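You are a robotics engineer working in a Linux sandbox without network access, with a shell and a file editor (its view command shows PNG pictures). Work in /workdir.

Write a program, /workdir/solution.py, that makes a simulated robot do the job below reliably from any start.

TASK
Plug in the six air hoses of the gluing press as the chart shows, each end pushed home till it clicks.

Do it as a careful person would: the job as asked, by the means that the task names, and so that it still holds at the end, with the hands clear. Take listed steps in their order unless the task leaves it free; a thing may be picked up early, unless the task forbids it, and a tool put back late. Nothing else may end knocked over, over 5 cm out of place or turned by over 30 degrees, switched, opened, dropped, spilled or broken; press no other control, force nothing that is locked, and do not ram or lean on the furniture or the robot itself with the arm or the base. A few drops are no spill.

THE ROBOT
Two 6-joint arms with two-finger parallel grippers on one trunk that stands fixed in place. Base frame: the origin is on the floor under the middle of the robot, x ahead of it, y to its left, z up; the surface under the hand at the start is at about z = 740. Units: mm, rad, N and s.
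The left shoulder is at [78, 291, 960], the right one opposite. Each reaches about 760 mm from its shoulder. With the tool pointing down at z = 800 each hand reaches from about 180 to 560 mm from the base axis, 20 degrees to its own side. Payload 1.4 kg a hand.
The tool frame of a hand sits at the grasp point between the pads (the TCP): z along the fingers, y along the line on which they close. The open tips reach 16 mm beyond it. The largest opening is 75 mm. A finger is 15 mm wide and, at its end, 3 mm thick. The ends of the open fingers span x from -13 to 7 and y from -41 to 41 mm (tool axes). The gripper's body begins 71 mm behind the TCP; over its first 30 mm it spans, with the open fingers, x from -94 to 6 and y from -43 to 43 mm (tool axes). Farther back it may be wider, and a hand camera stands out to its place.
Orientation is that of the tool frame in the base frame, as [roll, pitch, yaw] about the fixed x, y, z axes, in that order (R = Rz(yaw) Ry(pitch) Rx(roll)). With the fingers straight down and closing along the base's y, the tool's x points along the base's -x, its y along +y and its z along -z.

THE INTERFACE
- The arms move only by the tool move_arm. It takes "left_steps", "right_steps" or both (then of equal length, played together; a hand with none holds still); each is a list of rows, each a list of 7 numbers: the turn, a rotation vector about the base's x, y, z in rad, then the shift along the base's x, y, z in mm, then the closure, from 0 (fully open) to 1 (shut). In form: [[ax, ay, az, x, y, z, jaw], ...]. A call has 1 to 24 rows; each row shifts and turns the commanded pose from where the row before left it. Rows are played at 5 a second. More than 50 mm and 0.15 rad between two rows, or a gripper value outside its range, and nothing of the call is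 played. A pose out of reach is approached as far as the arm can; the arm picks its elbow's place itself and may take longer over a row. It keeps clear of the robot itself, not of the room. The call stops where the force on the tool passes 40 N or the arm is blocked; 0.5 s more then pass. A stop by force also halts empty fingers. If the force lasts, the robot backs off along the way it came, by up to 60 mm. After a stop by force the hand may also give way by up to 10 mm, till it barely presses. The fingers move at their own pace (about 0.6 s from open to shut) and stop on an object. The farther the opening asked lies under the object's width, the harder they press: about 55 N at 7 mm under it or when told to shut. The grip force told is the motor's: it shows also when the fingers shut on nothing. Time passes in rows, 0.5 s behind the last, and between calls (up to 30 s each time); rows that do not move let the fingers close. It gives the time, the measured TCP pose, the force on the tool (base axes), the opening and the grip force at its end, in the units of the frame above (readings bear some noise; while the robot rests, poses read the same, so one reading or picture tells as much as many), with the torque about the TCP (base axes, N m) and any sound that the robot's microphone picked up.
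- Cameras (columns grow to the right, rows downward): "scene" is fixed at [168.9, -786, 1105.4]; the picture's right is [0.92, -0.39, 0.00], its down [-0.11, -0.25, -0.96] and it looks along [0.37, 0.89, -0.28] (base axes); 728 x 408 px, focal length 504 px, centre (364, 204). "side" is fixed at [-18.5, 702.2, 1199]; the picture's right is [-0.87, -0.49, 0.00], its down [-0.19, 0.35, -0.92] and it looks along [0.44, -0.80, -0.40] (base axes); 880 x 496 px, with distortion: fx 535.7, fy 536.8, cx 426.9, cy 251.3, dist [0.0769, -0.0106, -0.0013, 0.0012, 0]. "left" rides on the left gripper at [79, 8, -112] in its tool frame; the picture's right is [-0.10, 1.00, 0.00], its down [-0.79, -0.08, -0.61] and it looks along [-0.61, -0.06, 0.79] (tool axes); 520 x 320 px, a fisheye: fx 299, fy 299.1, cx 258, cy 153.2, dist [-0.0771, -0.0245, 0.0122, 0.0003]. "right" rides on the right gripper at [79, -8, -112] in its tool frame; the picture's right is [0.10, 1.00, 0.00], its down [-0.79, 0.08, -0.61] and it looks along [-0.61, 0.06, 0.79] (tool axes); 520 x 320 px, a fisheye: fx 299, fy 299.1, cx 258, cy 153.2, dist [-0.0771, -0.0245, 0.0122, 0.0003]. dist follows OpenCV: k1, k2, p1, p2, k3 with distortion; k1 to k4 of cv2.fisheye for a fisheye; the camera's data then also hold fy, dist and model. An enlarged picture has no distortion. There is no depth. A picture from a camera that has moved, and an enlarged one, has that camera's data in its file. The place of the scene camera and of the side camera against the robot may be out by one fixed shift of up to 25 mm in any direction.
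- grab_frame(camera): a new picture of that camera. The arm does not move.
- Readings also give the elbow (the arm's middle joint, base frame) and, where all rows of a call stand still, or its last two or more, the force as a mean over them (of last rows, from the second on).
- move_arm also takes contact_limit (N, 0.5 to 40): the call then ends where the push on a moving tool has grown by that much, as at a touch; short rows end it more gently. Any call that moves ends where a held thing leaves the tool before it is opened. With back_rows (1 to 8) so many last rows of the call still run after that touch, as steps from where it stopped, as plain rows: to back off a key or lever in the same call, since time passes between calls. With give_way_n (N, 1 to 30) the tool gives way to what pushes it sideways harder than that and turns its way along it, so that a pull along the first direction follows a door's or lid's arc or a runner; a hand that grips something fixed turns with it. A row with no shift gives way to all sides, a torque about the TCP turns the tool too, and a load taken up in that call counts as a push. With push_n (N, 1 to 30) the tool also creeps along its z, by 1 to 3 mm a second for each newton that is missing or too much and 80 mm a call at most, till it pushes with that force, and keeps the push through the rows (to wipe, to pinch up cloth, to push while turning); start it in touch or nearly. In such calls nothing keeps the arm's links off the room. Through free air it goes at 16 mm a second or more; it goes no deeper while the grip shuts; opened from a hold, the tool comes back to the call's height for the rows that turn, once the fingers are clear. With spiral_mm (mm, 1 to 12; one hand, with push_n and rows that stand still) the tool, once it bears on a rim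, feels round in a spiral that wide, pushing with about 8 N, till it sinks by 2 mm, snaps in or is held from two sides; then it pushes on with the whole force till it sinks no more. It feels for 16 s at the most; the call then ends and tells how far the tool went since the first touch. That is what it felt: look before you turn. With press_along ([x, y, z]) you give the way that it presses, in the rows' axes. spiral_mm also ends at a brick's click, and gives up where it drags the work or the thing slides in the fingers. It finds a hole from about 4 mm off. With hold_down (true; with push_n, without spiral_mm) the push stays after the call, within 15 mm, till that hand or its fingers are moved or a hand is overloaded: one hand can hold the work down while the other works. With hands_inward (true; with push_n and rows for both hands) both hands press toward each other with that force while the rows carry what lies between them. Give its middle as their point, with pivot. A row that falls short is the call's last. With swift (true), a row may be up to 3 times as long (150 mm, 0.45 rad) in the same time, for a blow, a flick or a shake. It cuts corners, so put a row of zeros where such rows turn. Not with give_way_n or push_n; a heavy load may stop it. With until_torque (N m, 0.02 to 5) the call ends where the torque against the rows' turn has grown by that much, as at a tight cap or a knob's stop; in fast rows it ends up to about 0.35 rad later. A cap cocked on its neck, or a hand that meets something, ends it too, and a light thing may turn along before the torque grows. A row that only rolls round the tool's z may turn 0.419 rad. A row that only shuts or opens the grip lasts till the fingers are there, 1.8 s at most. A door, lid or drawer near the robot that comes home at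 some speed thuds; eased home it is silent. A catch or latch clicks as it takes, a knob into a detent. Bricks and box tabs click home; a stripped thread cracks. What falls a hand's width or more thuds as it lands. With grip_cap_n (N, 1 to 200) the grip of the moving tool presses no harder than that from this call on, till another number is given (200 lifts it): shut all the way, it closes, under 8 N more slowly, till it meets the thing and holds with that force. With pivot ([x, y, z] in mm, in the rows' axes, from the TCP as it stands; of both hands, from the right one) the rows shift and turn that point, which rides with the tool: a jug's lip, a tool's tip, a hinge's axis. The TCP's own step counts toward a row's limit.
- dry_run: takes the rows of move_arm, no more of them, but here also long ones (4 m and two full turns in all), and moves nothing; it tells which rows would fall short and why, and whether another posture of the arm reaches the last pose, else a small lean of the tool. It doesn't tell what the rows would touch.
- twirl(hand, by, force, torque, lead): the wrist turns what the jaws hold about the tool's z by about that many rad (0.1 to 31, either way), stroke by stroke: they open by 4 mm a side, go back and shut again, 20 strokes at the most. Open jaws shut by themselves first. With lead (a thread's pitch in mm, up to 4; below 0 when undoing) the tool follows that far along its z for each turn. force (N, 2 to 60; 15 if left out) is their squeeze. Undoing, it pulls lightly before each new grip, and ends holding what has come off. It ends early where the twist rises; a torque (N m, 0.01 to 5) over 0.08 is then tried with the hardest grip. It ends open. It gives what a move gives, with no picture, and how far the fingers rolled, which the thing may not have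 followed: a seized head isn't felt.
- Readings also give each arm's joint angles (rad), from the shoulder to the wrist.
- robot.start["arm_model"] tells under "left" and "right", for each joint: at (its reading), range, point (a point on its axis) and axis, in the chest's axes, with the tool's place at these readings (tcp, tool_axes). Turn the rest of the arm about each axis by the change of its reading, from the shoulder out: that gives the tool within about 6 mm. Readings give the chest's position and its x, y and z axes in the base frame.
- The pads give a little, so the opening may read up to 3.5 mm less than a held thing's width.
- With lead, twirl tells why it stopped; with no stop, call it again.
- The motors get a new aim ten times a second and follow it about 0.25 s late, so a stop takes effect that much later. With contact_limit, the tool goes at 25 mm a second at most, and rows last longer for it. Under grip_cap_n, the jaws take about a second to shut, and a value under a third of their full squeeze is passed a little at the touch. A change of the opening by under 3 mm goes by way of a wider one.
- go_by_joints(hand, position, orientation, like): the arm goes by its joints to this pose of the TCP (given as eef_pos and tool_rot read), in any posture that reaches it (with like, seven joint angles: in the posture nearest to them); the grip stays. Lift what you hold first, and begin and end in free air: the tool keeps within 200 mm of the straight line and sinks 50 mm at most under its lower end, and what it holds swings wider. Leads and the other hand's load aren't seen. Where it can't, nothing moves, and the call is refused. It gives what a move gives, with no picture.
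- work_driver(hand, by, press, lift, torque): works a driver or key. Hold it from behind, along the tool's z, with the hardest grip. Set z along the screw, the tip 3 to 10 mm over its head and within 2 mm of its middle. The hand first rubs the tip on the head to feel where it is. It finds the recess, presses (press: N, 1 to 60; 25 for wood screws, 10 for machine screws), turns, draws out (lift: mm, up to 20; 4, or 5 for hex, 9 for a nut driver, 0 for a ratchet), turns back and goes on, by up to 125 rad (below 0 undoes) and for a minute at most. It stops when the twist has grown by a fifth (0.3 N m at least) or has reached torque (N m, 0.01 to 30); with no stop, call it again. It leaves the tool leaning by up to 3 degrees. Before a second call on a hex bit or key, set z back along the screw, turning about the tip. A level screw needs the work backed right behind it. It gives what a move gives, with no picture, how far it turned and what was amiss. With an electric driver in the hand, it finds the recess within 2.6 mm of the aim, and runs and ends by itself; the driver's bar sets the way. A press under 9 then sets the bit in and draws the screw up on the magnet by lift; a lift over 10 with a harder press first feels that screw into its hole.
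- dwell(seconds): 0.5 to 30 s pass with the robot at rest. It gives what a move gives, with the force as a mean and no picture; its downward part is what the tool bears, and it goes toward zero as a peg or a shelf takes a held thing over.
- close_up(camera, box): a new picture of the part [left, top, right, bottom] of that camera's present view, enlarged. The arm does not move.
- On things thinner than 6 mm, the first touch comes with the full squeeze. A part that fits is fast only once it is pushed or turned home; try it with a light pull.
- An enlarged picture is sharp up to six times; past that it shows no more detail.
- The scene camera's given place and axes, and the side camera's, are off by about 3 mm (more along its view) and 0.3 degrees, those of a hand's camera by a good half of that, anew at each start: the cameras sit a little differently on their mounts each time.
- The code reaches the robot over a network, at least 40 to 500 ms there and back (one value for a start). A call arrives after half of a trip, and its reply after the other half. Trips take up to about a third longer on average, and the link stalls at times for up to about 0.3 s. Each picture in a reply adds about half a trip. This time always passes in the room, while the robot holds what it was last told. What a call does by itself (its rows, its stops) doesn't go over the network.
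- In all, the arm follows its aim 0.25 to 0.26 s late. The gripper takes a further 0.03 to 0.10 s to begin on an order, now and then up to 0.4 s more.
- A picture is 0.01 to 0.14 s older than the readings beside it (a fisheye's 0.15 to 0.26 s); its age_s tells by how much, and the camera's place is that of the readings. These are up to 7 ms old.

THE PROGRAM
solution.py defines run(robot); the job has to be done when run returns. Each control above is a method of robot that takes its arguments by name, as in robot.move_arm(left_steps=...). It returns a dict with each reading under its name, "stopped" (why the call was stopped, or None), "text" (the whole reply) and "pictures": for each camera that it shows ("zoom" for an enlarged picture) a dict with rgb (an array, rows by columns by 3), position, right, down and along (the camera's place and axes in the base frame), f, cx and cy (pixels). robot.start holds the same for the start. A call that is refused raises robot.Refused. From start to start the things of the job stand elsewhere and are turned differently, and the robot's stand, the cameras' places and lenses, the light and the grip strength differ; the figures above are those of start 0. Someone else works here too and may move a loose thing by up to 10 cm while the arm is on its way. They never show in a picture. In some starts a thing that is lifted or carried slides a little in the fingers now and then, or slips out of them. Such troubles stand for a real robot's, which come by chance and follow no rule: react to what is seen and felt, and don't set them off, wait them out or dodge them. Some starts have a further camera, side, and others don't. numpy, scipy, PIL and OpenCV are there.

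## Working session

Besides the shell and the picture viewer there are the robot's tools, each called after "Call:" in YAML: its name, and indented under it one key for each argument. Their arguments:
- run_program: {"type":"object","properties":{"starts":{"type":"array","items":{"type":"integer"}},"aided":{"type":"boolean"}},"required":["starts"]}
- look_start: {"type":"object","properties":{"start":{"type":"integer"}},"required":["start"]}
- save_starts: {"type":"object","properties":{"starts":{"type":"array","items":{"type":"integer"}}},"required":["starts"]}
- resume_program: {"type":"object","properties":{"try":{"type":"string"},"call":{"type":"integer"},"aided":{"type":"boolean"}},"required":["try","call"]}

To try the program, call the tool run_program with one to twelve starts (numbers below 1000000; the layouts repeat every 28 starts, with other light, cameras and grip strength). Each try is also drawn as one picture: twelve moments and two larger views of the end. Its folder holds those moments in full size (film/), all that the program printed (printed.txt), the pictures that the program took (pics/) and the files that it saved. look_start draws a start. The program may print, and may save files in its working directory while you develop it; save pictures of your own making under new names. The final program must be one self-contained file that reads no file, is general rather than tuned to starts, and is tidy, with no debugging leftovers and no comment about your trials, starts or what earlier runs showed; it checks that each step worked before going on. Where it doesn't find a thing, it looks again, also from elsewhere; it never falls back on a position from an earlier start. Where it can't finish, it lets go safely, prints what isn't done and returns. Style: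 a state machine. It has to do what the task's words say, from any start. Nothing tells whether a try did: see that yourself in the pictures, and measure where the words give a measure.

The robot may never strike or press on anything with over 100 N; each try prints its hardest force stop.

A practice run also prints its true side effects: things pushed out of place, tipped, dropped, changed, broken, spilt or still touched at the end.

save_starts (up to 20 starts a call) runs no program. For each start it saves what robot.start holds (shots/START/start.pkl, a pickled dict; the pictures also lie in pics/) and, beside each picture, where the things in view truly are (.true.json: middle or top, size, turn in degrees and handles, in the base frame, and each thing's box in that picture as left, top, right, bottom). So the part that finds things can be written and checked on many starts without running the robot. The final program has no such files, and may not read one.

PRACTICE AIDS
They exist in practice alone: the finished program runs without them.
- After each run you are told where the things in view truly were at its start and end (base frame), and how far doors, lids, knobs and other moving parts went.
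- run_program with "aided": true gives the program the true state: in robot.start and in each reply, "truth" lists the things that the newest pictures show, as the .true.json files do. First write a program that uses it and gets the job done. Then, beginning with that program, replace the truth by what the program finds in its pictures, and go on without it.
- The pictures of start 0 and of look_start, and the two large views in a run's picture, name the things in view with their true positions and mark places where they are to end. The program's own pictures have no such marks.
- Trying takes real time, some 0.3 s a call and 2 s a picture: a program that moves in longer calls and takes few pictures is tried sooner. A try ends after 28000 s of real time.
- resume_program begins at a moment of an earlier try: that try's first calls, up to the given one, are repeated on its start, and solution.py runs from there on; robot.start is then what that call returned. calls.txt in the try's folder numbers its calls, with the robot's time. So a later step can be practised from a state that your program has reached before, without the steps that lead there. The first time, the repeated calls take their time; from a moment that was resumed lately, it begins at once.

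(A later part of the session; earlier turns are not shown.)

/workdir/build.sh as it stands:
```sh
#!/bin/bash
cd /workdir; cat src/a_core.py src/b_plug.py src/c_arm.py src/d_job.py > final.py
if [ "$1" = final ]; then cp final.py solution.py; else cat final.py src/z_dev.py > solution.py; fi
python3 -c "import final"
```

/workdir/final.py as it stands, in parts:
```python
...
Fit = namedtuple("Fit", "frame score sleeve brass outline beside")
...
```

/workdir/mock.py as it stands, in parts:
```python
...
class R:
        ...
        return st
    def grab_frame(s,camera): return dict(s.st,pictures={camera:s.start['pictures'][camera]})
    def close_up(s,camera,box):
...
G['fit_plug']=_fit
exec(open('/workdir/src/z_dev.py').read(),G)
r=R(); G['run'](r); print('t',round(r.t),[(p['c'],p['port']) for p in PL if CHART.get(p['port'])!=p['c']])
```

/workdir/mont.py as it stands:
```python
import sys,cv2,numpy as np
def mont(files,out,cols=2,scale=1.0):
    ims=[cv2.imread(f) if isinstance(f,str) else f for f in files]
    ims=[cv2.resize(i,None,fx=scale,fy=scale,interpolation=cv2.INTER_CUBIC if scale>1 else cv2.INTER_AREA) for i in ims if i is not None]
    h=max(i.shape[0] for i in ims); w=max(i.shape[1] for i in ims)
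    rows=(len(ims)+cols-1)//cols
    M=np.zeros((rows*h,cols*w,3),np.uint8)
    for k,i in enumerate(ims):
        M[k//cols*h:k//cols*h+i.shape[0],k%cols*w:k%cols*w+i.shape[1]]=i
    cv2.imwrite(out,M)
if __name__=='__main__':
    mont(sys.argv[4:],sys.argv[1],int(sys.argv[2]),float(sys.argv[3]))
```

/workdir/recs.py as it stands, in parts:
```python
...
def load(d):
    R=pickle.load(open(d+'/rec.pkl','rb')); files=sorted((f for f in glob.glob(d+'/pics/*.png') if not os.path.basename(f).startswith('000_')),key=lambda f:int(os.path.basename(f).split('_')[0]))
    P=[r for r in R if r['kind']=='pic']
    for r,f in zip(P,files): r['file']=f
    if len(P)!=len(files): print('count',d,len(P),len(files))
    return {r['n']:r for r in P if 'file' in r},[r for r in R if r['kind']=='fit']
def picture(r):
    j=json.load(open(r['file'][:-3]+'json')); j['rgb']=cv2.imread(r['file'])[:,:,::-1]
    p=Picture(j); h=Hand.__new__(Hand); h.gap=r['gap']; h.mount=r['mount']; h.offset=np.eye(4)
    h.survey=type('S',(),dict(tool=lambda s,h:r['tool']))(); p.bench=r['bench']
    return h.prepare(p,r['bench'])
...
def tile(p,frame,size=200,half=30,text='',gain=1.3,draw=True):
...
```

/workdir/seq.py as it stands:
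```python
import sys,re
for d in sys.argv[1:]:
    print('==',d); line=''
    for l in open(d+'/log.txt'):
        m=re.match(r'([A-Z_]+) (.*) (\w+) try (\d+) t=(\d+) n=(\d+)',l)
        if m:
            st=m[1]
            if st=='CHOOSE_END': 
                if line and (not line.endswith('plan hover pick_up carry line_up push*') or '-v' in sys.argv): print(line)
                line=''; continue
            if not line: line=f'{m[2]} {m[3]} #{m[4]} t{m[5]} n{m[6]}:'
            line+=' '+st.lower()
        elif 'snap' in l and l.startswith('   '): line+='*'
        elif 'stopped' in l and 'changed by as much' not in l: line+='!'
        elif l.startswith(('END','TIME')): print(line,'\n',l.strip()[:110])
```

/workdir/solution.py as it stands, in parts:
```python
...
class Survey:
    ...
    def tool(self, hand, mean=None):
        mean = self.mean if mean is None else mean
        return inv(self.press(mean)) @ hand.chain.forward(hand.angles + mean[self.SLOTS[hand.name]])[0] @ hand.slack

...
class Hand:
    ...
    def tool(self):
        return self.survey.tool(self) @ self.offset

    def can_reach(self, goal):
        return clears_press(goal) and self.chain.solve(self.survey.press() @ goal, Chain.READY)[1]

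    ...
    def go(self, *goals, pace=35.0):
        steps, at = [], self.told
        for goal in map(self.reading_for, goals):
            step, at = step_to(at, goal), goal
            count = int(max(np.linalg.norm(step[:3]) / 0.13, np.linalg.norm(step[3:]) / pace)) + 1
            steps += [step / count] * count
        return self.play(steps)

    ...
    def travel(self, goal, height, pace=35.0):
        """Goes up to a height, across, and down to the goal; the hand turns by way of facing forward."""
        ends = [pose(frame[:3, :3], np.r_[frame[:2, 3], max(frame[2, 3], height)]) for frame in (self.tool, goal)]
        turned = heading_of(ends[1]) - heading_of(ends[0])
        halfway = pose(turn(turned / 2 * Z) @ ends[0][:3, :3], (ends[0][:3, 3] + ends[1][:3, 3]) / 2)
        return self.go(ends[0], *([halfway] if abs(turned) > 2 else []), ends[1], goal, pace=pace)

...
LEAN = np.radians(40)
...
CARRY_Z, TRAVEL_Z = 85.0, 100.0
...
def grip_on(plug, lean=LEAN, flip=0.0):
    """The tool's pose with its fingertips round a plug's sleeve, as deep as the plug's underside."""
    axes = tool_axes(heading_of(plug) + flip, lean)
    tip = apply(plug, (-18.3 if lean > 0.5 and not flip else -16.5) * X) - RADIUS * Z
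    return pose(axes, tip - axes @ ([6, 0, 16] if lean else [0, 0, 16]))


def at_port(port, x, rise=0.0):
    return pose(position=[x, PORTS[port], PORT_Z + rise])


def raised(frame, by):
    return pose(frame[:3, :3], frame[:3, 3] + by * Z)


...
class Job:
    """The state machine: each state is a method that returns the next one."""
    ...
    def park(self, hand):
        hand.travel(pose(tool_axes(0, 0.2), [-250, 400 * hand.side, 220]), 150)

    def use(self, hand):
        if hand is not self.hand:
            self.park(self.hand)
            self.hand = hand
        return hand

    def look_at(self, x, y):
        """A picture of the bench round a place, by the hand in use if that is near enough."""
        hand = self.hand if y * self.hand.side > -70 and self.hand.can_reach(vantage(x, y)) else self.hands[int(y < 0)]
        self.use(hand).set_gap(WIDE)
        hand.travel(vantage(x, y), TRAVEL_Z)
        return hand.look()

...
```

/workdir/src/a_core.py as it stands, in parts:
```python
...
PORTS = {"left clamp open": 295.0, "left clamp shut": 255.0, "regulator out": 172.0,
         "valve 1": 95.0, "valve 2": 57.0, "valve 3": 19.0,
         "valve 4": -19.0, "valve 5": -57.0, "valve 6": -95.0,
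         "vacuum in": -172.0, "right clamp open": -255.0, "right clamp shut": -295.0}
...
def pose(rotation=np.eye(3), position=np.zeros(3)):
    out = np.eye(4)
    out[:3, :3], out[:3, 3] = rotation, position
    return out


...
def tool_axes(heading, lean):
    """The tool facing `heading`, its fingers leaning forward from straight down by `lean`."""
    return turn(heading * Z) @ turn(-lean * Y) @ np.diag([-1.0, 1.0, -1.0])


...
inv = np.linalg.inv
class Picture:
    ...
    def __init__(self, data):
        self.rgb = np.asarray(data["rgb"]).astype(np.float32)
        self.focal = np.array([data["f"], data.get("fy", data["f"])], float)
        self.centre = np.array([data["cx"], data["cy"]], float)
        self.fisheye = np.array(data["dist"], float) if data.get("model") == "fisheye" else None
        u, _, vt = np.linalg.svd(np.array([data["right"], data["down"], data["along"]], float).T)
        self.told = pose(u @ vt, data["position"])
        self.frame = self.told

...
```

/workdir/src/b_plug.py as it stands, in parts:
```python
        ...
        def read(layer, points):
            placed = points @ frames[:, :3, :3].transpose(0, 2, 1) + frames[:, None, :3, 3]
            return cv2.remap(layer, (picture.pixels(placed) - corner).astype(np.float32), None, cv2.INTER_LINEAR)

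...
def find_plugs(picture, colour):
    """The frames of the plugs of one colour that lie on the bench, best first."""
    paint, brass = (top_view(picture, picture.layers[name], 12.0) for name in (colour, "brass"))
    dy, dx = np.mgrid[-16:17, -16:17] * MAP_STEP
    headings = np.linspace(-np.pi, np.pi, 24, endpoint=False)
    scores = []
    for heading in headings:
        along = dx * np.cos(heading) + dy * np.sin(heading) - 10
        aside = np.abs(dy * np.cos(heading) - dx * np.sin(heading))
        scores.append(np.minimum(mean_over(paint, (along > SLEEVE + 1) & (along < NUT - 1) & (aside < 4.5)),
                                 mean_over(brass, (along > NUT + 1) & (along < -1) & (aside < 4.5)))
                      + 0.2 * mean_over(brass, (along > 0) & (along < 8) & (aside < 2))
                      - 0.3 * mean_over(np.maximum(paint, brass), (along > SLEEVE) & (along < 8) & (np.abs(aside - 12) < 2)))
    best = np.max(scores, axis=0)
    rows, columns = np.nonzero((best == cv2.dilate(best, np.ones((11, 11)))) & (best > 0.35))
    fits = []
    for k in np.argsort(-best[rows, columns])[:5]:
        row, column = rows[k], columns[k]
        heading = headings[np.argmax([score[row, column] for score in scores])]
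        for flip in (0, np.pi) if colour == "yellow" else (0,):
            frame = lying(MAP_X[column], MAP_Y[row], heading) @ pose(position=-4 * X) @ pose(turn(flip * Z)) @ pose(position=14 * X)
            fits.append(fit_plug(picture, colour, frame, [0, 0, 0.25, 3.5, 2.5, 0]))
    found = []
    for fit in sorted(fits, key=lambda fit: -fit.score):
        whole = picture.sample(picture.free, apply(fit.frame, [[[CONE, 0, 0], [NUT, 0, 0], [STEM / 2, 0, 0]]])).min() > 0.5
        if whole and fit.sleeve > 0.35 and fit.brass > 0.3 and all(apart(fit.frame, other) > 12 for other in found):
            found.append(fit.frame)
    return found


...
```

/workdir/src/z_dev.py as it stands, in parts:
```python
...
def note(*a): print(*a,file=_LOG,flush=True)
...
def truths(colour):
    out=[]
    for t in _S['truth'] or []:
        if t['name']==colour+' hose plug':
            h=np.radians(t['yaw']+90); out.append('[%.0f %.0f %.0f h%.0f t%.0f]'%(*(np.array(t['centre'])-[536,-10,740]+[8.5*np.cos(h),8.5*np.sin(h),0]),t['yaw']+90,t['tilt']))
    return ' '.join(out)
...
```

```bash
cd /workdir && cat > src/x_exp.py <<'EOF'

def _shot(job):
    for c in ('scene','side'):
        if c in job.hand.robot.start['pictures']:
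            r=job.hand.robot.grab_frame(camera=c)
            cv2.imwrite('x_%s_%03d.png'%(c,_S['n']),r['pictures'][c]['rgb'][:,:,::-1])
    note('  shot',_S['n'],truths(job.colour))
def _carry(self):
    hand=self.hand
    if self.port in ('valve 2','valve 5'):
        y0=hand.tool[1,3]; py=PORTS[self.port]
        def P(x,y,z,lean): return pose(tool_axes(0,np.radians(lean)),[x,y,z])
        hand.go(raised(hand.tool,60),P(-150,y0,250,60),pace=25); _shot(self)
        hand.go(P(-150,y0,480,90),pace=25); _shot(self)
        hand.go(P(-110,0,480,90),pace=20); hand.robot.dwell(seconds=2); _shot(self)
        hand.go(P(-110,0,380,80),pace=15); _shot(self)
        hand.go(P(-160,py/2,260,65),pace=15); _shot(self)
        hand.go(P(-130,py,130,45),pace=15); _shot(self)
        hand.go(at_port(self.port, -40, 10) @ inv(self.held),pace=15); _shot(self)
    else:
        hand.travel(at_port(self.port, -40, 10) @ inv(self.held), CARRY_Z, pace=25)
    self.misses=0
    return self.line_up
_carry.__name__='carry'
Job.carry=_carry
_init=Job.__init__
def _i(self,robot):
    _init(self,robot); self.open_ports=['valve 2','left clamp shut','valve 5','right clamp shut']
Job.__init__=_i
_fp=Job.find_plug
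def find_plug(self):
    r=_fp(self)
    if self.port in ('valve 2','valve 5') and self.loose[self.colour]:
        self.plug=max(self.loose[self.colour],key=lambda p:abs(p[1,3]))
    return r
Job.find_plug=find_plug
def plan(self):
    self.spot, self.grasp = None, (LEAN, 0.0)
    self.use(self.hands[int(self.port in('valve 2','right clamp shut'))])
    return self.hover if self.hand.can_reach(grip_on(self.plug)) else self.choose_end
Job.plan=plan
def finish(self):
    self.look_at(-150,-100); self.look_at(-150,100); self.park(self.hand)
Job.finish=finish
ATTEMPTS=1
EOF
python3 - <<'EOF'
import re
p='/workdir/src/a_core.py'; s=open(p).read()
s=s.replace('self.centre = np.array([data["cx"], data["cy"]], float)','self.centre = np.array([data["cx"], data["cy"]], float) - 0.5'); open(p,'w').write(s)
p='/workdir/src/b_plug.py'; s=open(p).read()
s=s.replace("if whole and fit.sleeve","if whole and fit.frame[0, 3] < -10 and fit.sleeve"); open(p,'w').write(s)
EOF
./build.sh && cat src/x_exp.py >> solution.py
sed -i "s#^exec(open('/workdir/src/z_dev.py').read(),G)#exec(open('/workdir/src/z_dev.py').read(),G)\nif os.environ.get('X'): exec(open('/workdir/src/x_exp.py').read(),G)#" mock.py
sed -i "s#    def grab_frame#    def dwell(s,seconds): return s.st\n    def grab_frame#" mock.py
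X=1 python3 mock.py 1 | tail -5; grep -c . tmp/mock/log.txt; grep -E '^[A-Z]' tmp/mock/log.txt | cut -c1-50 | tr '\n' ';'
```

```text
t 149 [('yellow', None), ('blue', None), ('blue', None), ('green', None), ('green', None), ('black', None), ('black', None), ('white', None), ('white', None)]
162
GET_BEARINGS None None try 0 t=0 n=0 ;CHOOSE_END None None try 0 t=16 n=10 ;FIND_PLUG valve 2 red try 1 t=16 n=10 ;PLAN valve 2 red try 1 t=18 n=12 ;HOVER valve 2 red try 1 t=18 n=12 ;PICK_UP valve 2 red try 1 t=21 n=15 ;CARRY valve 2 red try 1 t=27 n=19 ;LINE_UP valve 2 red try 1 t=46 n=41 ;PUSH valve 2 red try 1 t=48 n=45 ;CHOOSE_END valve 2 red try 1 t=56 n=51 ;FIND_PLUG left clamp shut red try 1 t=56 n=51 ;PLAN left clamp shut red try 1 t=60 n=53 ;HOVER left clamp shut red try 1 t=62 n=54 ;PICK_UP left clamp shut red try 1 t=67 n=57 ;CARRY left clamp shut red try 1 t=73 n=61 ;LINE_UP left clamp shut red try 1 t=79 n=62 ;PUSH left clamp shut red try 1 t=81 n=66 ;CHOOSE_END left clamp shut red try 1 t=89 n=72 ;FIND_PLUG valve 5 yellow try 1 t=89 n=72 ;PLAN valve 5 yellow try 1 t=92 n=74 ;HOVER valve 5 yellow try 1 t=92 n=74 ;PICK_UP valve 5 yellow try 1 t=94 n=77 ;CARRY valve 5 yellow try 1 t=100 n=81 ;LINE_UP valve 5 yellow try 1 t=121 n=103 ;PUSH valve 5 yellow try 1 t=123 n=107 ;CHOOSE_END valve 5 yellow try 1 t=131 n=113 ;FIND_PLUG right clamp shut yellow try 1 t=131 n=11;PLAN right clamp shut yellow try 1 t=135 n=115 ;CHOOSE_END right clamp shut yellow try 1 t=137 n=1;FINISH right clamp shut yellow try 1 t=137 n=116 ;END open ['right clamp shut'] {'valve 2': 1, 'left;
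```

Call:
run_program:
  starts: [5,7,6,2,20,12]
  aided: true

```text
start 5: the program ran to its end; ended at 235 s after 172 calls; force stops 0; side effects: none; picture: runs/013_start5/film.png
truly, at the start (base frame, mm): yellow air hose middle [306.0, 308.0, 743.0]; yellow hose plug middle [437.0, 309.0, 747.0], turned -101.0 degrees; yellow hose plug middle [426.0, 256.0, 747.0], turned -101.0 degrees; blue air hose middle [269.0, 149.0, 743.0]; blue hose plug middle [400.0, 157.0, 747.0], turned -99.0 degrees; blue hose plug middle [392.0, 103.0, 747.0], turned -99.0 degrees; green air hose middle [358.0, 59.0, 743.0]; green hose plug middle [483.0, 104.0, 747.0], turned -87.0 degrees; green hose plug middle [486.0, 50.0, 747.0], turned -87.0 degrees; black air hose middle [329.0, -83.0, 743.0]; black hose plug middle [439.0, -14.0, 747.0], turned -70.0 degrees; black hose plug middle [458.0, -64.0, 747.0], turned -70.0 degrees; red air hose middle [348.0, -189.0, 744.0]; red hose plug middle [456.0, -125.0, 747.0], turned -71.0 degrees; red hose plug middle [481.0, -172.0, 747.0], turned -77.0 degrees; white air hose middle [321.0, -237.0, 744.0]
truly, at the end (base frame, mm): yellow air hose middle [375.0, -41.0, 767.0]; yellow hose plug middle [526.0, -67.0, 772.0], turned -91.0 degrees; yellow hose plug middle [429.0, -52.0, 748.0], turned 176.0 degrees; blue air hose middle [270.0, 150.0, 743.0]; blue hose plug middle [400.0, 158.0, 747.0], turned -102.0 degrees; blue hose plug middle [392.0, 103.0, 747.0], turned -97.0 degrees; green air hose middle [358.0, 60.0, 743.0]; green hose plug middle [483.0, 104.0, 747.0], turned -87.0 degrees; green hose plug middle [486.0, 50.0, 747.0], turned -87.0 degrees; black air hose middle [333.0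, -83.0, 743.0]; black hose plug middle [450.0, -19.0, 747.0], turned -70.0 degrees; black hose plug middle [458.0, -65.0, 747.0], turned -69.0 degrees; red air hose middle [404.0, 129.0, 759.0]; red hose plug middle [435.0, 259.0, 750.0], turned -61.0 degrees; red hose plug middle [525.0, 47.0, 772.0], turned -90.0 degrees; white air hose middle [321.0, -238.0, 743.0]

start 7: the program ran to its end; ended at 257 s after 183 calls; force stops 0; side effects: none; picture: runs/013_start7/film.png
truly, at the start (base frame, mm): yellow air hose middle [320.0, 199.0, 745.0]; yellow hose plug middle [412.0, 290.0, 747.0], turned -57.0 degrees; yellow hose plug middle [444.0, 246.0, 747.0], turned -57.0 degrees; blue air hose middle [359.0, 237.0, 743.0]; blue hose plug middle [483.0, 193.0, 747.0], turned -121.0 degrees; blue hose plug middle [454.0, 147.0, 747.0], turned -121.0 degrees; green air hose middle [294.0, 32.0, 743.0]; green hose plug middle [424.0, 44.0, 747.0], turned -97.0 degrees; green hose plug middle [418.0, -9.0, 747.0], turned -97.0 degrees; black air hose middle [354.0, -58.0, 743.0]; black hose plug middle [480.0, -12.0, 747.0], turned -90.0 degrees; black hose plug middle [479.0, -66.0, 747.0], turned -90.0 degrees; red air hose middle [290.0, -168.0, 743.0]; red hose plug middle [418.0, -148.0, 747.0], turned -93.0 degrees; red hose plug middle [415.0, -202.0, 747.0], turned -93.0 degrees; white air hose middle [355.0, -262.0, 743.0]
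truly, at the end (base frame, mm): yellow air hose middle [444.0, -191.0, 766.0]; yellow hose plug middle [526.0, -67.0, 772.0], turned -90.0 degrees; yellow hose plug middle [526.0, -305.0, 772.0], turned -93.0 degrees; blue air hose middle [359.0, 237.0, 743.0]; blue hose plug middle [483.0, 193.0, 747.0], turned -121.0 degrees; blue hose plug middle [454.0, 147.0, 747.0], turned -122.0 degrees; green air hose middle [294.0, 31.0, 743.0]; green hose plug middle [424.0, 44.0, 747.0], turned -94.0 degrees; green hose plug middle [417.0, -13.0, 747.0], turned -96.0 degrees; black air hose middle [354.0, -60.0, 743.0]; black hose plug middle [480.0, -12.0, 747.0], turned -85.0 degrees; black hose plug middle [479.0, -66.0, 747.0], turned -90.0 degrees; red air hose middle [436.0, 159.0, 765.0]; red hose plug middle [526.0, 245.0, 772.0], turned 11.0 degrees; red hose plug middle [526.0, 47.0, 772.0], turned -90.0 degrees; white air hose middle [355.0, -262.0, 743.0]

start 6: the program ran to its end; ended at 287 s after 227 calls; force stops 0; side effects: none; picture: runs/013_start6/film.png
truly, at the start (base frame, mm): yellow air hose middle [284.0, 261.0, 743.0]; yellow hose plug middle [392.0, 334.0, 747.0], turned -68.0 degrees; yellow hose plug middle [413.0, 285.0, 747.0], turned -68.0 degrees; blue air hose middle [284.0, 166.0, 743.0]; blue hose plug middle [413.0, 182.0, 747.0], turned -95.0 degrees; blue hose plug middle [409.0, 128.0, 747.0], turned -95.0 degrees; green air hose middle [366.0, 91.0, 743.0]; green hose plug middle [496.0, 107.0, 747.0], turned -95.0 degrees; green hose plug middle [491.0, 53.0, 747.0], turned -95.0 degrees; black air hose middle [328.0, -153.0, 743.0]; black hose plug middle [423.0, -63.0, 747.0], turned -63.0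 degrees; black hose plug middle [450.0, -109.0, 747.0], turned -59.0 degrees; red air hose middle [325.0, -198.0, 744.0]; red hose plug middle [450.0, -166.0, 747.0], turned -84.0 degrees; red hose plug middle [454.0, -217.0, 747.0], turned -90.0 degrees; white air hose middle [290.0, -341.0, 743.0]
truly, at the end (base frame, mm): yellow air hose middle [457.0, -197.0, 773.0]; yellow hose plug middle [526.0, -67.0, 772.0], turned -90.0 degrees; yellow hose plug middle [526.0, -305.0, 772.0], turned -91.0 degrees; blue air hose middle [284.0, 164.0, 743.0]; blue hose plug middle [414.0, 182.0, 747.0], turned -94.0 degrees; blue hose plug middle [409.0, 127.0, 747.0], turned -89.0 degrees; green air hose middle [367.0, 92.0, 743.0]; green hose plug middle [496.0, 107.0, 747.0], turned -95.0 degrees; green hose plug middle [492.0, 55.0, 747.0], turned -95.0 degrees; black air hose middle [328.0, -153.0, 743.0]; black hose plug middle [423.0, -63.0, 747.0], turned -63.0 degrees; black hose plug middle [450.0, -109.0, 747.0], turned -59.0 degrees; red air hose middle [437.0, 169.0, 760.0]; red hose plug middle [425.0, 229.0, 749.0], turned -70.0 degrees; red hose plug middle [526.0, 47.0, 772.0], turned -91.0 degrees; white air hose middle [290.0, -341.0, 743.0]

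start 2: the program ran to its end; ended at 235 s after 164 calls; force stops 0; side effects: none; picture: runs/013_start2/film.png
truly, at the start (base frame, mm): yellow air hose middle [256.0, 344.0, 743.0]; yellow hose plug middle [381.0, 299.0, 747.0], turned -120.0 degrees; yellow hose plug middle [354.0, 262.0, 747.0], turned -120.0 degrees; blue air hose middle [300.0, 246.0, 743.0]; blue hose plug middle [424.0, 204.0, 747.0], turned -120.0 degrees; blue hose plug middle [395.0, 158.0, 747.0], turned -122.0 degrees; green air hose middle [352.0, 53.0, 743.0]; green hose plug middle [481.0, 69.0, 747.0], turned -95.0 degrees; green hose plug middle [477.0, 15.0, 747.0], turned -95.0 degrees; black air hose middle [344.0, -105.0, 743.0]; black hose plug middle [456.0, -39.0, 747.0], turned -71.0 degrees; black hose plug middle [473.0, -90.0, 747.0], turned -71.0 degrees; red air hose middle [328.0, -211.0, 744.0]; red hose plug middle [434.0, -174.0, 747.0], turned -62.0 degrees; red hose plug middle [460.0, -222.0, 747.0], turned -62.0 degrees; white air hose middle [265.0, -220.0, 743.0]
truly, at the end (base frame, mm): yellow air hose middle [441.0, -188.0, 765.0]; yellow hose plug middle [526.0, -67.0, 772.0], turned -91.0 degrees; yellow hose plug middle [525.0, -305.0, 772.0], turned 89.0 degrees; blue air hose middle [303.0, 247.0, 743.0]; blue hose plug middle [424.0, 204.0, 747.0], turned -120.0 degrees; blue hose plug middle [410.0, 177.0, 747.0], turned -111.0 degrees; green air hose middle [414.0, 92.0, 744.0]; green hose plug middle [517.0, 47.0, 747.0], turned -130.0 degrees; green hose plug middle [514.0, 178.0, 747.0], turned -47.0 degrees; black air hose middle [344.0, -107.0, 743.0]; black hose plug middle [456.0, -39.0, 747.0], turned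 -71.0 degrees; black hose plug middle [473.0, -90.0, 747.0], turned -71.0 degrees; red air hose middle [436.0, 160.0, 760.0]; red hose plug middle [526.0, 245.0, 772.0], turned -88.0 degrees; red hose plug middle [526.0, 47.0, 772.0], turned -90.0 degrees; white air hose middle [417.0, -184.0, 745.0]

start 20: the program ran to its end; ended at 284 s after 216 calls; force stops 1, the hardest at 40 N; side effects: none; picture: runs/013_start20/film.png
truly, at the start (base frame, mm): yellow air hose middle [356.0, 327.0, 744.0]; yellow hose plug middle [479.0, 371.0, 747.0], turned -81.0 degrees; yellow hose plug middle [487.0, 317.0, 747.0], turned -83.0 degrees; blue air hose middle [311.0, 251.0, 744.0]; blue hose plug middle [434.0, 216.0, 747.0], turned -119.0 degrees; blue hose plug middle [415.0, 167.0, 747.0], turned -118.0 degrees; green air hose middle [327.0, 89.0, 743.0]; green hose plug middle [456.0, 69.0, 747.0], turned -111.0 degrees; green hose plug middle [437.0, 19.0, 747.0], turned -111.0 degrees; black air hose middle [334.0, -25.0, 743.0]; black hose plug middle [458.0, -67.0, 747.0], turned -120.0 degrees; black hose plug middle [430.0, -113.0, 747.0], turned -120.0 degrees; red air hose middle [259.0, -178.0, 743.0]; red hose plug middle [386.0, -155.0, 747.0], turned -92.0 degrees; red hose plug middle [386.0, -210.0, 747.0], turned -92.0 degrees; white air hose middle [344.0, -207.0, 743.0]
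truly, at the end (base frame, mm): yellow air hose middle [456.0, -199.0, 758.0]; yellow hose plug middle [526.0, -67.0, 772.0], turned -90.0 degrees; yellow hose plug middle [526.0, -305.0, 772.0], turned 91.0 degrees; blue air hose middle [416.0, 303.0, 743.0]; blue hose plug middle [433.0, 181.0, 747.0], turned 177.0 degrees; blue hose plug middle [407.0, 171.0, 747.0], turned -174.0 degrees; green air hose middle [324.0, 71.0, 743.0]; green hose plug middle [457.0, 68.0, 747.0], turned -98.0 degrees; green hose plug middle [439.0, 12.0, 747.0], turned -110.0 degrees; black air hose middle [334.0, -25.0, 743.0]; black hose plug middle [458.0, -67.0, 747.0], turned -120.0 degrees; black hose plug middle [430.0, -113.0, 747.0], turned -120.0 degrees; red air hose middle [388.0, 130.0, 753.0]; red hose plug middle [454.0, 286.0, 747.0], turned -35.0 degrees; red hose plug middle [526.0, 47.0, 772.0], turned -90.0 degrees; white air hose middle [344.0, -208.0, 743.0]

start 12: the program ran to its end; ended at 224 s after 174 calls; force stops 0; side effects: none; picture: runs/013_start12/film.png
truly, at the start (base frame, mm): yellow air hose middle [305.0, 351.0, 743.0]; yellow hose plug middle [433.0, 322.0, 747.0], turned -115.0 degrees; yellow hose plug middle [410.0, 273.0, 747.0], turned -115.0 degrees; blue air hose middle [259.0, 208.0, 743.0]; blue hose plug middle [381.0, 162.0, 747.0], turned -123.0 degrees; blue hose plug middle [352.0, 117.0, 747.0], turned -123.0 degrees; green air hose middle [365.0, 139.0, 745.0]; green hose plug middle [491.0, 152.0, 747.0], turned -93.0 degrees; green hose plug middle [488.0, 98.0, 747.0], turned -93.0 degrees; black air hose middle [337.0, 20.0, 743.0]; black hose plug middle [464.0, 51.0, 747.0], turned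 -88.0 degrees; black hose plug middle [466.0, -3.0, 747.0], turned -88.0 degrees; red air hose middle [351.0, -151.0, 743.0]; red hose plug middle [476.0, -188.0, 747.0], turned -118.0 degrees; red hose plug middle [451.0, -235.0, 747.0], turned -118.0 degrees; white air hose middle [308.0, -337.0, 743.0]
truly, at the end (base frame, mm): yellow air hose middle [456.0, -196.0, 773.0]; yellow hose plug middle [526.0, -67.0, 772.0], turned -90.0 degrees; yellow hose plug middle [526.0, -305.0, 772.0], turned -89.0 degrees; blue air hose middle [260.0, 209.0, 743.0]; blue hose plug middle [381.0, 162.0, 747.0], turned -123.0 degrees; blue hose plug middle [362.0, 138.0, 747.0], turned -105.0 degrees; green air hose middle [366.0, 145.0, 745.0]; green hose plug middle [491.0, 152.0, 747.0], turned -92.0 degrees; green hose plug middle [488.0, 98.0, 747.0], turned -93.0 degrees; black air hose middle [338.0, 14.0, 743.0]; black hose plug middle [464.0, 49.0, 747.0], turned -75.0 degrees; black hose plug middle [466.0, -4.0, 747.0], turned -84.0 degrees; red air hose middle [438.0, 147.0, 758.0]; red hose plug middle [525.0, 245.0, 772.0], turned -90.0 degrees; red hose plug middle [526.0, 47.0, 772.0], turned -90.0 degrees; white air hose middle [307.0, -339.0, 743.0]
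```

```bash
cd /workdir; python3 seq.py runs/013_start{5,7,6,2,20,12}; ls runs/013_start2 | head -50; python3 - <<'EOF'
import glob,cv2,numpy as np
from mont import mont
ims=[]
for s in (5,2):
    fs=sorted(glob.glob(f'runs/013_start{s}/x_scene*.png'))[:7]
    for f in fs:
        im=cv2.imread(f); im=np.clip(im*min(2.5,120/np.median(im)),0,255).astype(np.uint8)[:, 100:560].copy(); cv2.putText(im,f[-22:],(2,14),0,.5,(0,255,255)); ims.append(im)
    ims.append(ims[-1]*0)
mont(ims,'tmp/a.png',4,1)
EOF
```

```text
== runs/013_start5
None None #0 t0 n0: get_bearings
left clamp shut red #1 t95 n56: find_plug plan hover pick_up carry line_up push line_up push line_up push line_up push relay
right clamp shut yellow #1 t215 n163: find_plug plan
right clamp shut yellow #1 t222 n166: finish 
 END open ['left clamp shut', 'right clamp shut'] {'valve 2': 1, 'left clamp shut': 1, 'valve 5': 1, 'right cla
== runs/013_start7
None None #0 t0 n0: get_bearings
left clamp shut red #1 t97 n57: find_plug plan hover pick_up carry line_up push line_up push line_up push*
right clamp shut yellow #1 t245 n177: finish 
 END open [] {'valve 2': 1, 'left clamp shut': 1, 'valve 5': 1, 'right clamp shut': 1}
== runs/013_start6
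None None #0 t0 n0: get_bearings
left clamp shut red #1 t91 n56: find_plug plan hover pick_up carry line_up push line_up push line_up push line_up push relay
right clamp shut yellow #1 t274 n221: finish 
 END open ['left clamp shut'] {'valve 2': 1, 'left clamp shut': 1, 'valve 5': 1, 'right clamp shut': 1}
== runs/013_start2
None None #0 t0 n0: get_bearings
right clamp shut yellow #1 t222 n158: finish 
 END open [] {'valve 2': 1, 'left clamp shut': 1, 'valve 5': 1, 'right clamp shut': 1}
== runs/013_start20
None None #0 t0 n0: get_bearings
left clamp shut red #1 t94 n57: find_plug plan hover pick_up carry line_up push line_up push line_up! push line_up push relay
right clamp shut yellow #1 t272 n210: finish 
 END open ['left clamp shut'] {'valve 2': 1, 'left clamp shut': 1, 'valve 5': 1, 'right clamp shut': 1}
== runs/013_start12
None None #0 t0 n0: get_bearings
right clamp shut yellow #1 t171 n132: find_plug plan hover pick_up carry line_up push line_up push*
right clamp shut yellow #1 t213 n168: finish 
 END open [] {'valve 2': 1, 'left clamp shut': 1, 'valve 5': 1, 'right clamp shut': 1}
calls.txt
film
film.png
log.txt
pics
printed.txt
rec.pkl
solution.py
x_scene_021.png
x_scene_024.png
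x_scene_028.png
x_scene_031.png
x_scene_034.png
x_scene_037.png
x_scene_040.png
x_scene_095.png
x_scene_098.png
x_scene_102.png
x_scene_105.png
x_scene_108.png
x_scene_111.png
x_scene_114.png
x_side_022.png
x_side_025.png
x_side_029.png
x_side_032.png
x_side_035.png
x_side_038.png
x_side_041.png
x_side_096.png
x_side_099.png
x_side_103.png
x_side_106.png
x_side_109.png
x_side_112.png
x_side_115.png
```

View /workdir/tmp/a.png

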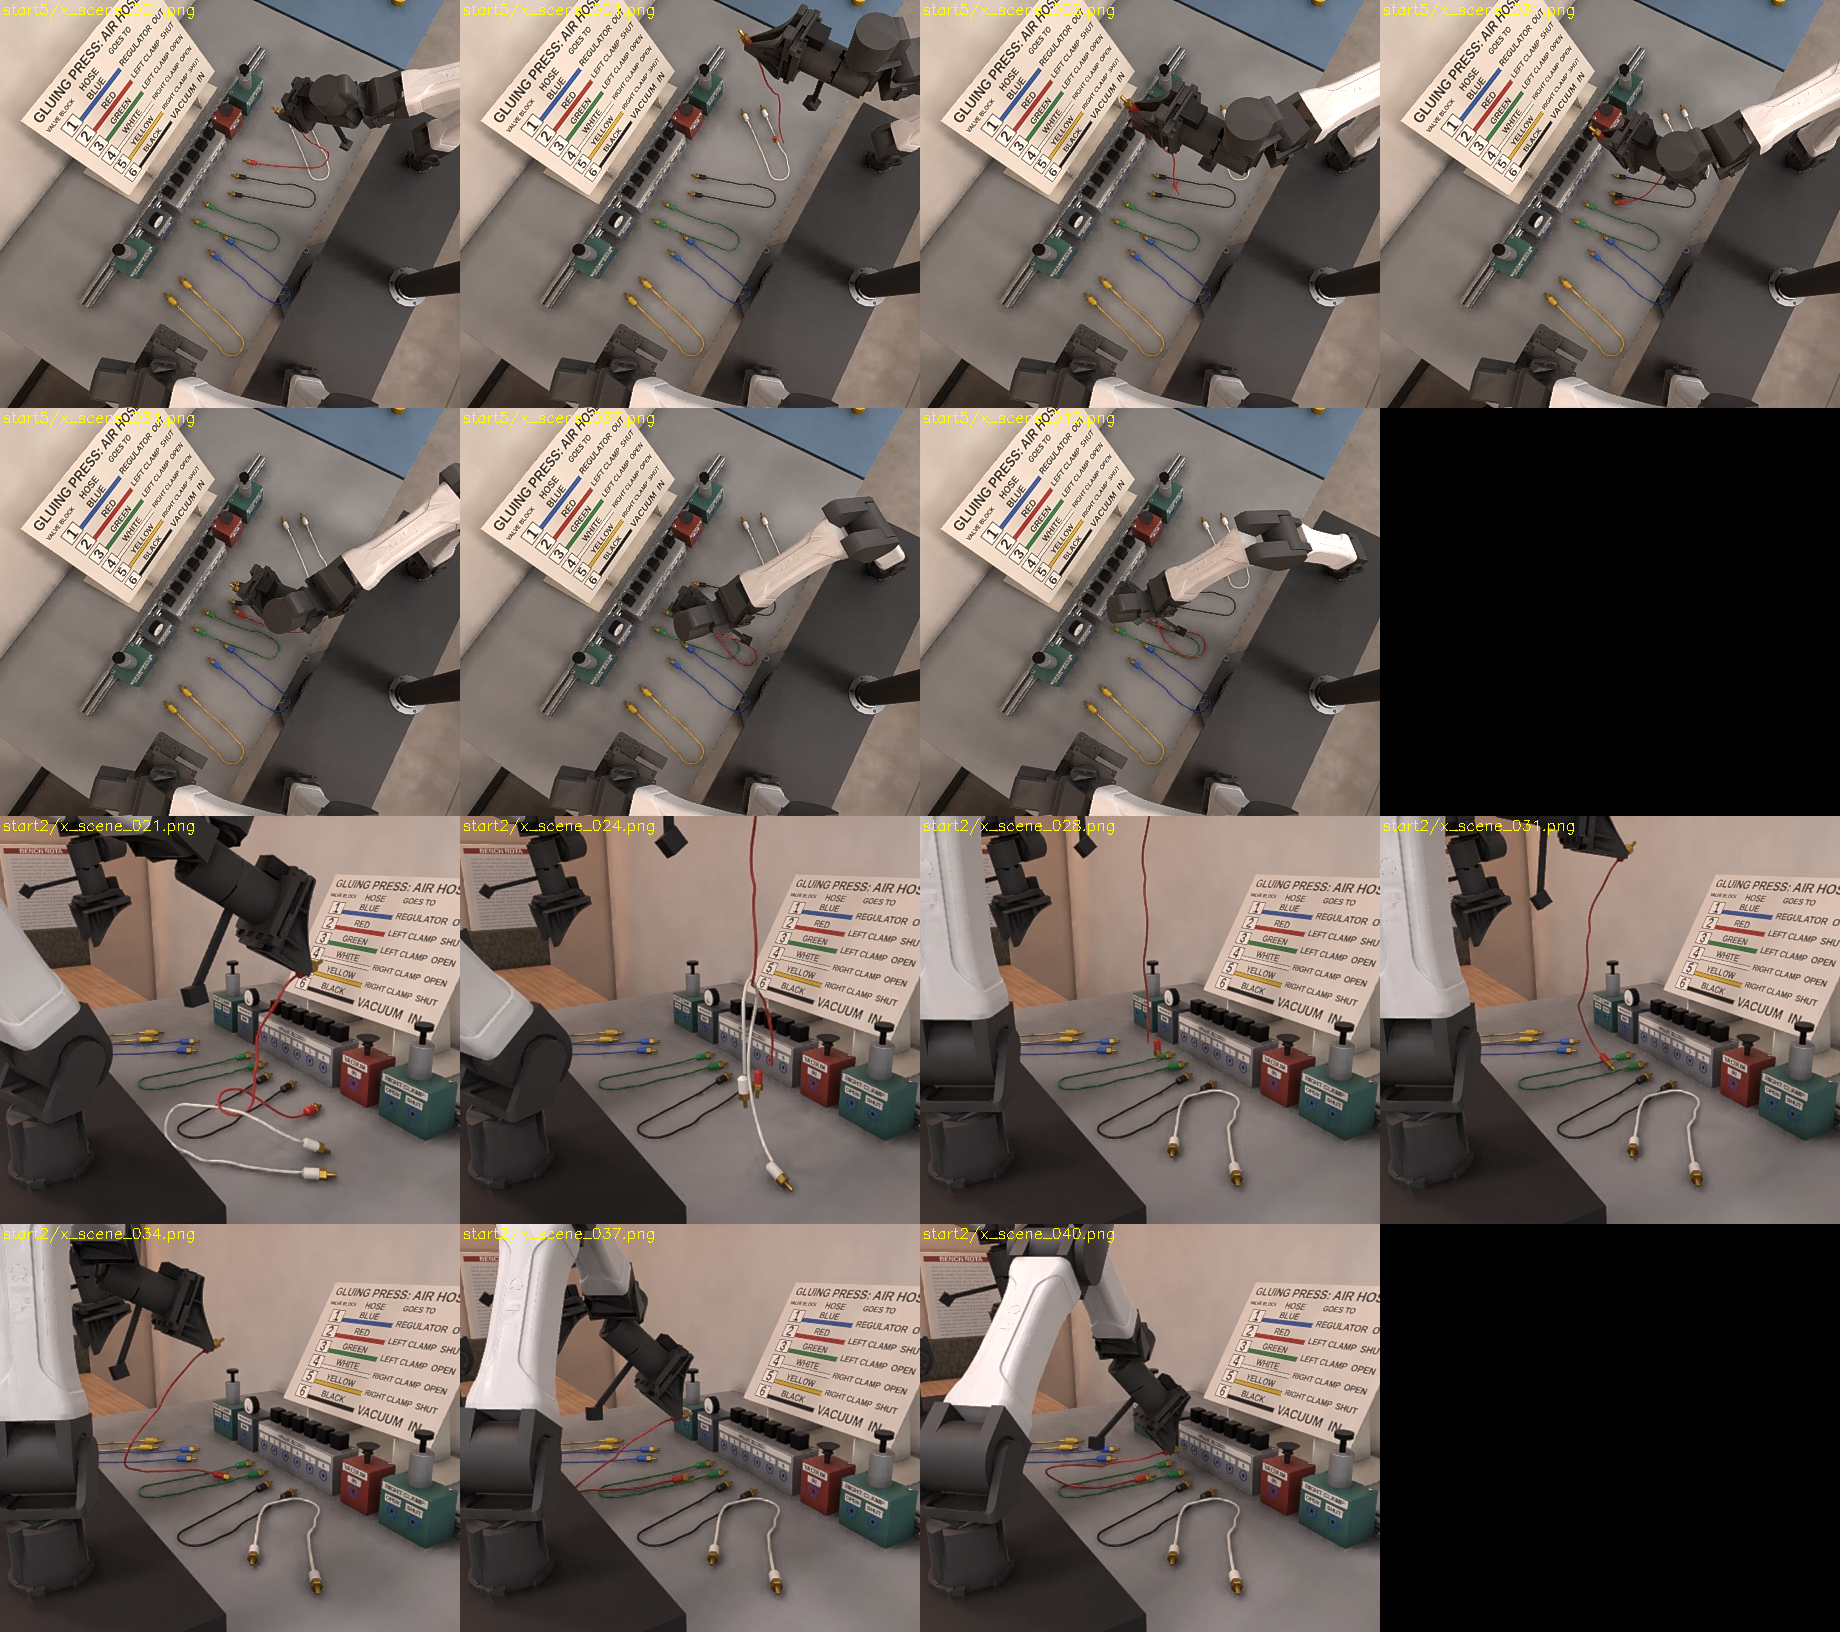

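```bash
cd /workdir
awk '/^FIND_PLUG left clamp shut/{p=1} /^FIND_PLUG valve 5/{p=0} p' runs/013_start6/log.txt | cut -c1-175 | head -60
```

```text
FIND_PLUG left clamp shut red try 1 t=91 n=56 
   57 94s r 10 [   0.4   32.8    0.4 -151.  -208.8   90.5] at [-186.8 -156.7  189.1] F [1.8 1.4 0.7] gap 75.1  
  look 58 right sighted True offset [ 0.  -0.2  0.1 -0.7 -0.4 -0.5]
  found 58 red (-53.2 35.9 7.0 h-27 p0) (-37.3 60.0 7.0 h-145 p0) [-54 34 7 h-25 t90] [-2 57 32 h1 t90]
PLAN left clamp shut red try 1 t=94 n=58 
   59 97s r 10 [  -2.3   -8.     0.9  -60.5 -249.5   28.9] at [-250.9 -401.8  216.2] F [-1.4  1.1 -0.3] gap 75.1  
HOVER left clamp shut red try 1 t=97 n=59 
   60 101s l 15 [  -6.4  -27.6  -25.3  158.2 -350.2 -154.3] at [-92.2  54.5  65.2] F [1.  1.1 1.5] gap 26.1  
  look 61 left sighted True offset [-0.1  0.2  0.1  0.3  0.2  0.8]
  fit 62 red (-53.2 35.9 7.0 h-27 p0) -> (-53.1 34.8 7.0 h-26 p0) [131  87  36  41  24] [-54 34 7 h-25 t90] [-2 57 32 h1 t90]
PICK_UP left clamp shut red try 1 t=101 n=62 
   63 103s l 2 [ -0.9  -0.2   1.8  14.1 -12.  -40. ] at [-75.3  47.9  24.1] F [-3.3  1.3  1.8] gap 26.1  
   64 104s l 1 [ 0.  -0.2  0.2  0.6 -2.7 -1. ] at [-74.6  45.   22.4] F [-2.1  1.2  1.9] gap 26.1  
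   65 106s l 8 [  0.   0.   0.   0.   0. -16.] at [-71.7  42.8  17.6] F [-0.6  0.7  3.8] gap 26.1  stopped in row 6 (left hand): the force on the tool changed by as much as wa
   66 107s l 1 [0. 0. 0. 0. 0. 0.] at [-70.6  43.3  18.4] F [-0.6  0.7  0.8] gap 14.3  
CARRY left clamp shut red try 1 t=107 n=66 
   67 110s l 14 [  0.2   1.   25.2  12.1 211.7  32.6] at [-63.3 252.7  50.1] F [ 0.3 -0.4  1.7] gap 14.3  
LINE_UP left clamp shut red try 1 t=110 n=67 
   68 111s l 1 [ 0.4 -1.   0.3 21.8  2.2 -9.1] at [-42.6 254.4  40.2] F [-2.  -0.3  2.2] gap 14.3  
  look 69 left sighted True offset [ 0.4 -0.1  0.   0.4 -1.5 -1.2]
  fit 70 red (-25.1 251.0 33.0 h-0 p0) -> (-24.4 249.5 29.9 h-1 p-5) [137  68  29  51  19] [-23 249 31 h-1 t89] [-2 57 32 h-2 t88]
   71 112s l 1 [0.8 0.1 0.1 8.4 5.3 2.8] at [-35.4 257.3  44.9] F [-3.   0.2  0.1] gap 14.3  
   72 113s l 1 [ 0.1  0.5  0.1 -0.7 -0.9 -0. ] at [-35.9 257.   44.4] F [ 0.2 -0.6  0.6] gap 14.3  
PUSH left clamp shut red try 1 t=113 n=72 
   73 114s l 2 [ 0.   0.   0.   8.  -0.1  0. ] at [-31.6 257.   43.8] F [-6.8  0.1  3.5] gap 14.3  
   74 115s l 2 [-0.2 -1.1 -0.   4.5 -0.1  0.6] at [-29.2 256.7  43.6] F [-5.5 -0.9  7.5] gap 14.3  
   75 116s l 2 [-0.2 -0.9 -0.1  4.5  0.2  0.8] at [-27.9 257.1  43.2] F [-11.   -0.5   8.5] gap 14.3  
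   76 117s l 2 [-0.3 -0.8 -0.   4.5 -0.2  1.2] at [-26.9 257.1  42.9] F [-12.2  -1.9  13.1] gap 14.3  
   77 118s l 2 [ 0.2 -0.7  0.1  4.5 -0.3  1.5] at [-26.1 256.9  42.4] F [-13.6   1.2  12.1] gap 14.3  
   78 119s l 2 [-0.1 -0.8  0.   4.5  0.   2. ] at [-24.8 257.3  42.3] F [-16.3   0.3  13. ] gap 14.3  
   79 120s l 2 [-0.1 -0.9 -0.   4.5 -0.4  2.2] at [-24.3 257.2  42.4] F [-15.1  -1.6  15.1] gap 14.3  
   80 121s l 2 [-0.1 -1.3  0.   4.5 -0.4  2.1] at [-24.2 257.   41.3] F [-18.9  -0.6  15.7] gap 14.3  
   81 122s l 2 [-0.  -1.2 -0.   4.5 -0.2  3.2] at [-23.8 256.9  41.2] F [-21.3   1.1  15.9] gap 14.3  
   82 123s l 2 [-0.1 -1.1  0.   4.5 -0.   3.3] at [-23.4 257.3  41. ] F [-20.7  -0.8  14.3] gap 14.3  
   83 124s l 2 [-0.1 -1.  -0.1  4.5 -0.4  3.4] at [-23.  257.1  41.1] F [-23.8  -0.5  14.6] gap 14.3  
   84 125s l 2 [-0.1 -1.  -0.   4.5 -0.3  3.3] at [-22.4 257.   41.2] F [-21.1  -0.7  16.7] gap 14.3  
   85 127s l 4 [  1.2  12.4   0.  -44.    2.2 -26.9] at [-25.  256.7  41.3] F [-1.4 -0.3  3.2] gap 14.3  
   86 128s l 1 [ -0.   -0.    0.  -15.   -0.    0.1] at [-31.3 254.3  41.4] F [ 5.2  0.2 -5.7] gap 14.3  
LINE_UP left clamp shut red try 1 t=128 n=86 
   87 128s l 1 [ -0.   -0.2   0.5 -10.8   2.1   2.8] at [-47.9 259.   43.7] F [ 2.1 -0.3 -1.6] gap 14.3  
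  look 88 left sighted True offset [ 0.1  0.  -0.1 -0.3 -0.2  0.5]
  fit 89 red (-25.9 259.0 30.2 h0 p-1) -> (-24.9 259.3 33.8 h0 p6) [151  75  31  58  27] [-27 259 32 h1 t94] [-2 57 32 h-2 t89]
   90 130s l 1 [-0.7 -1.4 -0.4  8.6 -3.9 -1.6] at [-38.3 257.4  41.8] F [-1.8 -0.4  0.1] gap 14.3  
   91 131s l 1 [-0.2 -0.1 -0.2  1.2 -1.3 -0.6] at [-37.6 256.2  40.7] F [-2.   1.7  1.2] gap 14.3  
PUSH left clamp shut red try 1 t=131 n=91 
   92 132s l 2 [ 0.  0.  0.  8. -0.  0.] at [-31.9 256.8  39.8] F [-2.5  0.4 -0.7] gap 14.3  
   93 133s l 2 [ 0.1 -0.4 -0.1  4.5 -0.7  0.9] at [-29.7 255.   39.6] F [-5.4  0.1  2.7] gap 14.3  
   94 134s l 2 [-0.1 -0.5  0.3  4.5  1.   1.2] at [-27.8 257.2  39.6] F [-6.6  0.3  4.8] gap 14.3  
   95 135s l 2 [-0.2 -0.8  0.   4.5 -1.2  1.2] at [-26.2 256.9  39.4] F [-11.2   0.8   8.1] gap 14.3  
   96 136s l 2 [ 0.  -0.9  0.   4.5 -0.9  1.4] at [-25.2 257.   39.5] F [-14.1   1.1  12. ] gap 14.3  
   97 137s l 2 [-0.  -1.  -0.   4.5 -1.   1.3] at [-24.6 256.4  39. ] F [-14.1   0.6  15.3] gap 14.3  
   98 138s l 2 [-0.4 -1.1 -0.   4.5 -0.3  1.8] at [-23.8 257.   38.3] F [-15.5   0.1  15.2] gap 14.3  
   99 139s l 2 [-0.2 -0.8 -0.1  4.5 -1.   2.5] at [-23.  257.1  38.8] F [-16.8   0.   15.5] gap 14.3  
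   100 140s l 2 [-0.2 -0.9 -0.2  4.5 -1.1  2. ] at [-22.6 256.8  38.3] F [-20.7   2.7  17.5] gap 14.3  
   101 141s l 2 [-0.3 -1.1  0.1  4.5 -0.7  2.6] at [-21.6 256.7  37.8] F [-19.2   0.5  18.7] gap 14.2  
   102 142s l 2 [-0.1 -1.3  0.1  4.5 -0.7  3.1] at [-21.5 256.6  37.7] F [-20.8   0.7  17.6] gap 14.2  
   103 143s l 2 [-0.4 -1.3 -0.   4.5 -0.7  3.1] at [-21.1 256.4  37.2] F [-24.8   2.2  18.7] gap 14.2  
   104 144s l 4 [  2.2  11.    0.  -41.    7.4 -24.7] at [-23.5 256.8  37.2] F [-4.1  0.2  4.5] gap 14.2  
   105 145s l 1 [ -0.   -0.    0.  -15.   -0.1   0.1] at [-25.9 255.2  39.4] F [10.6 -0.8 -9.7] gap 14.3  
LINE_UP left clamp shut red try 1 t=145 n=105 
```

```bash
cd /workdir && cat t_held.py; cat > v_fit.py <<'EOF'
from recs import *
ims=[]
for d in sys.argv[1:]:
    P,F=load(d)
    for f in F:
        r=P.get(f['n'])
        if r and r['zoom'] and re.search(os.environ.get('PORT',''),r['port'] or '') and re.search(os.environ.get('ST',''),f['state']):
            p=picture(r); fit=Fit(*f['fit'])
            ims.append(tile(p,fit.frame,int(os.environ.get('SZ',220)),int(os.environ.get('H',36)),f"{d[-3:]} {f['n']} {f['state']}\n"+' '.join('%d'%(100*v) for v in fit[1:6]),gain=min(2.5,125/np.median(p.bench)))[:,:])
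mont(ims[:48],'tmp/a.png',8,1)
EOF
PORT="left clamp shut" python3 v_fit.py runs/013_start{5,6,20,7,2,12}
```

```text
from recs import *
for d in sys.argv[1:]:
    P,F=load(d); print(d)
    for f in F:
        if f['state']!='line_up': continue
        r=P[f['n']]; fr=f['fit'][0]; T=true_plugs(r,f['colour'])
        t=min(T,key=lambda t:apart(t,fr)) if T else None
        print(' ',f['n'],r['hand'][0],f['colour'][:5],'S' if P[f['n']-1]['sighted'] else '-','prior->fit',fr[:3,3]-f['prior'][:3,3],'true-fit',(t[:3,3]-fr[:3,3]) if T else '', 'tilt %.0f/%.0f'%(np.degrees(t[2,0]),np.degrees(fr[2,0])) if T else '',(np.array(f['fit'][1:])*100).round().astype(int),'held',apply(inv(r['tool']),fr[:3,3]))
count runs/013_start5 28 56
count runs/013_start6 32 60
count runs/013_start20 32 60
count runs/013_start7 30 58
count runs/013_start2 26 54
count runs/013_start12 28 56
```

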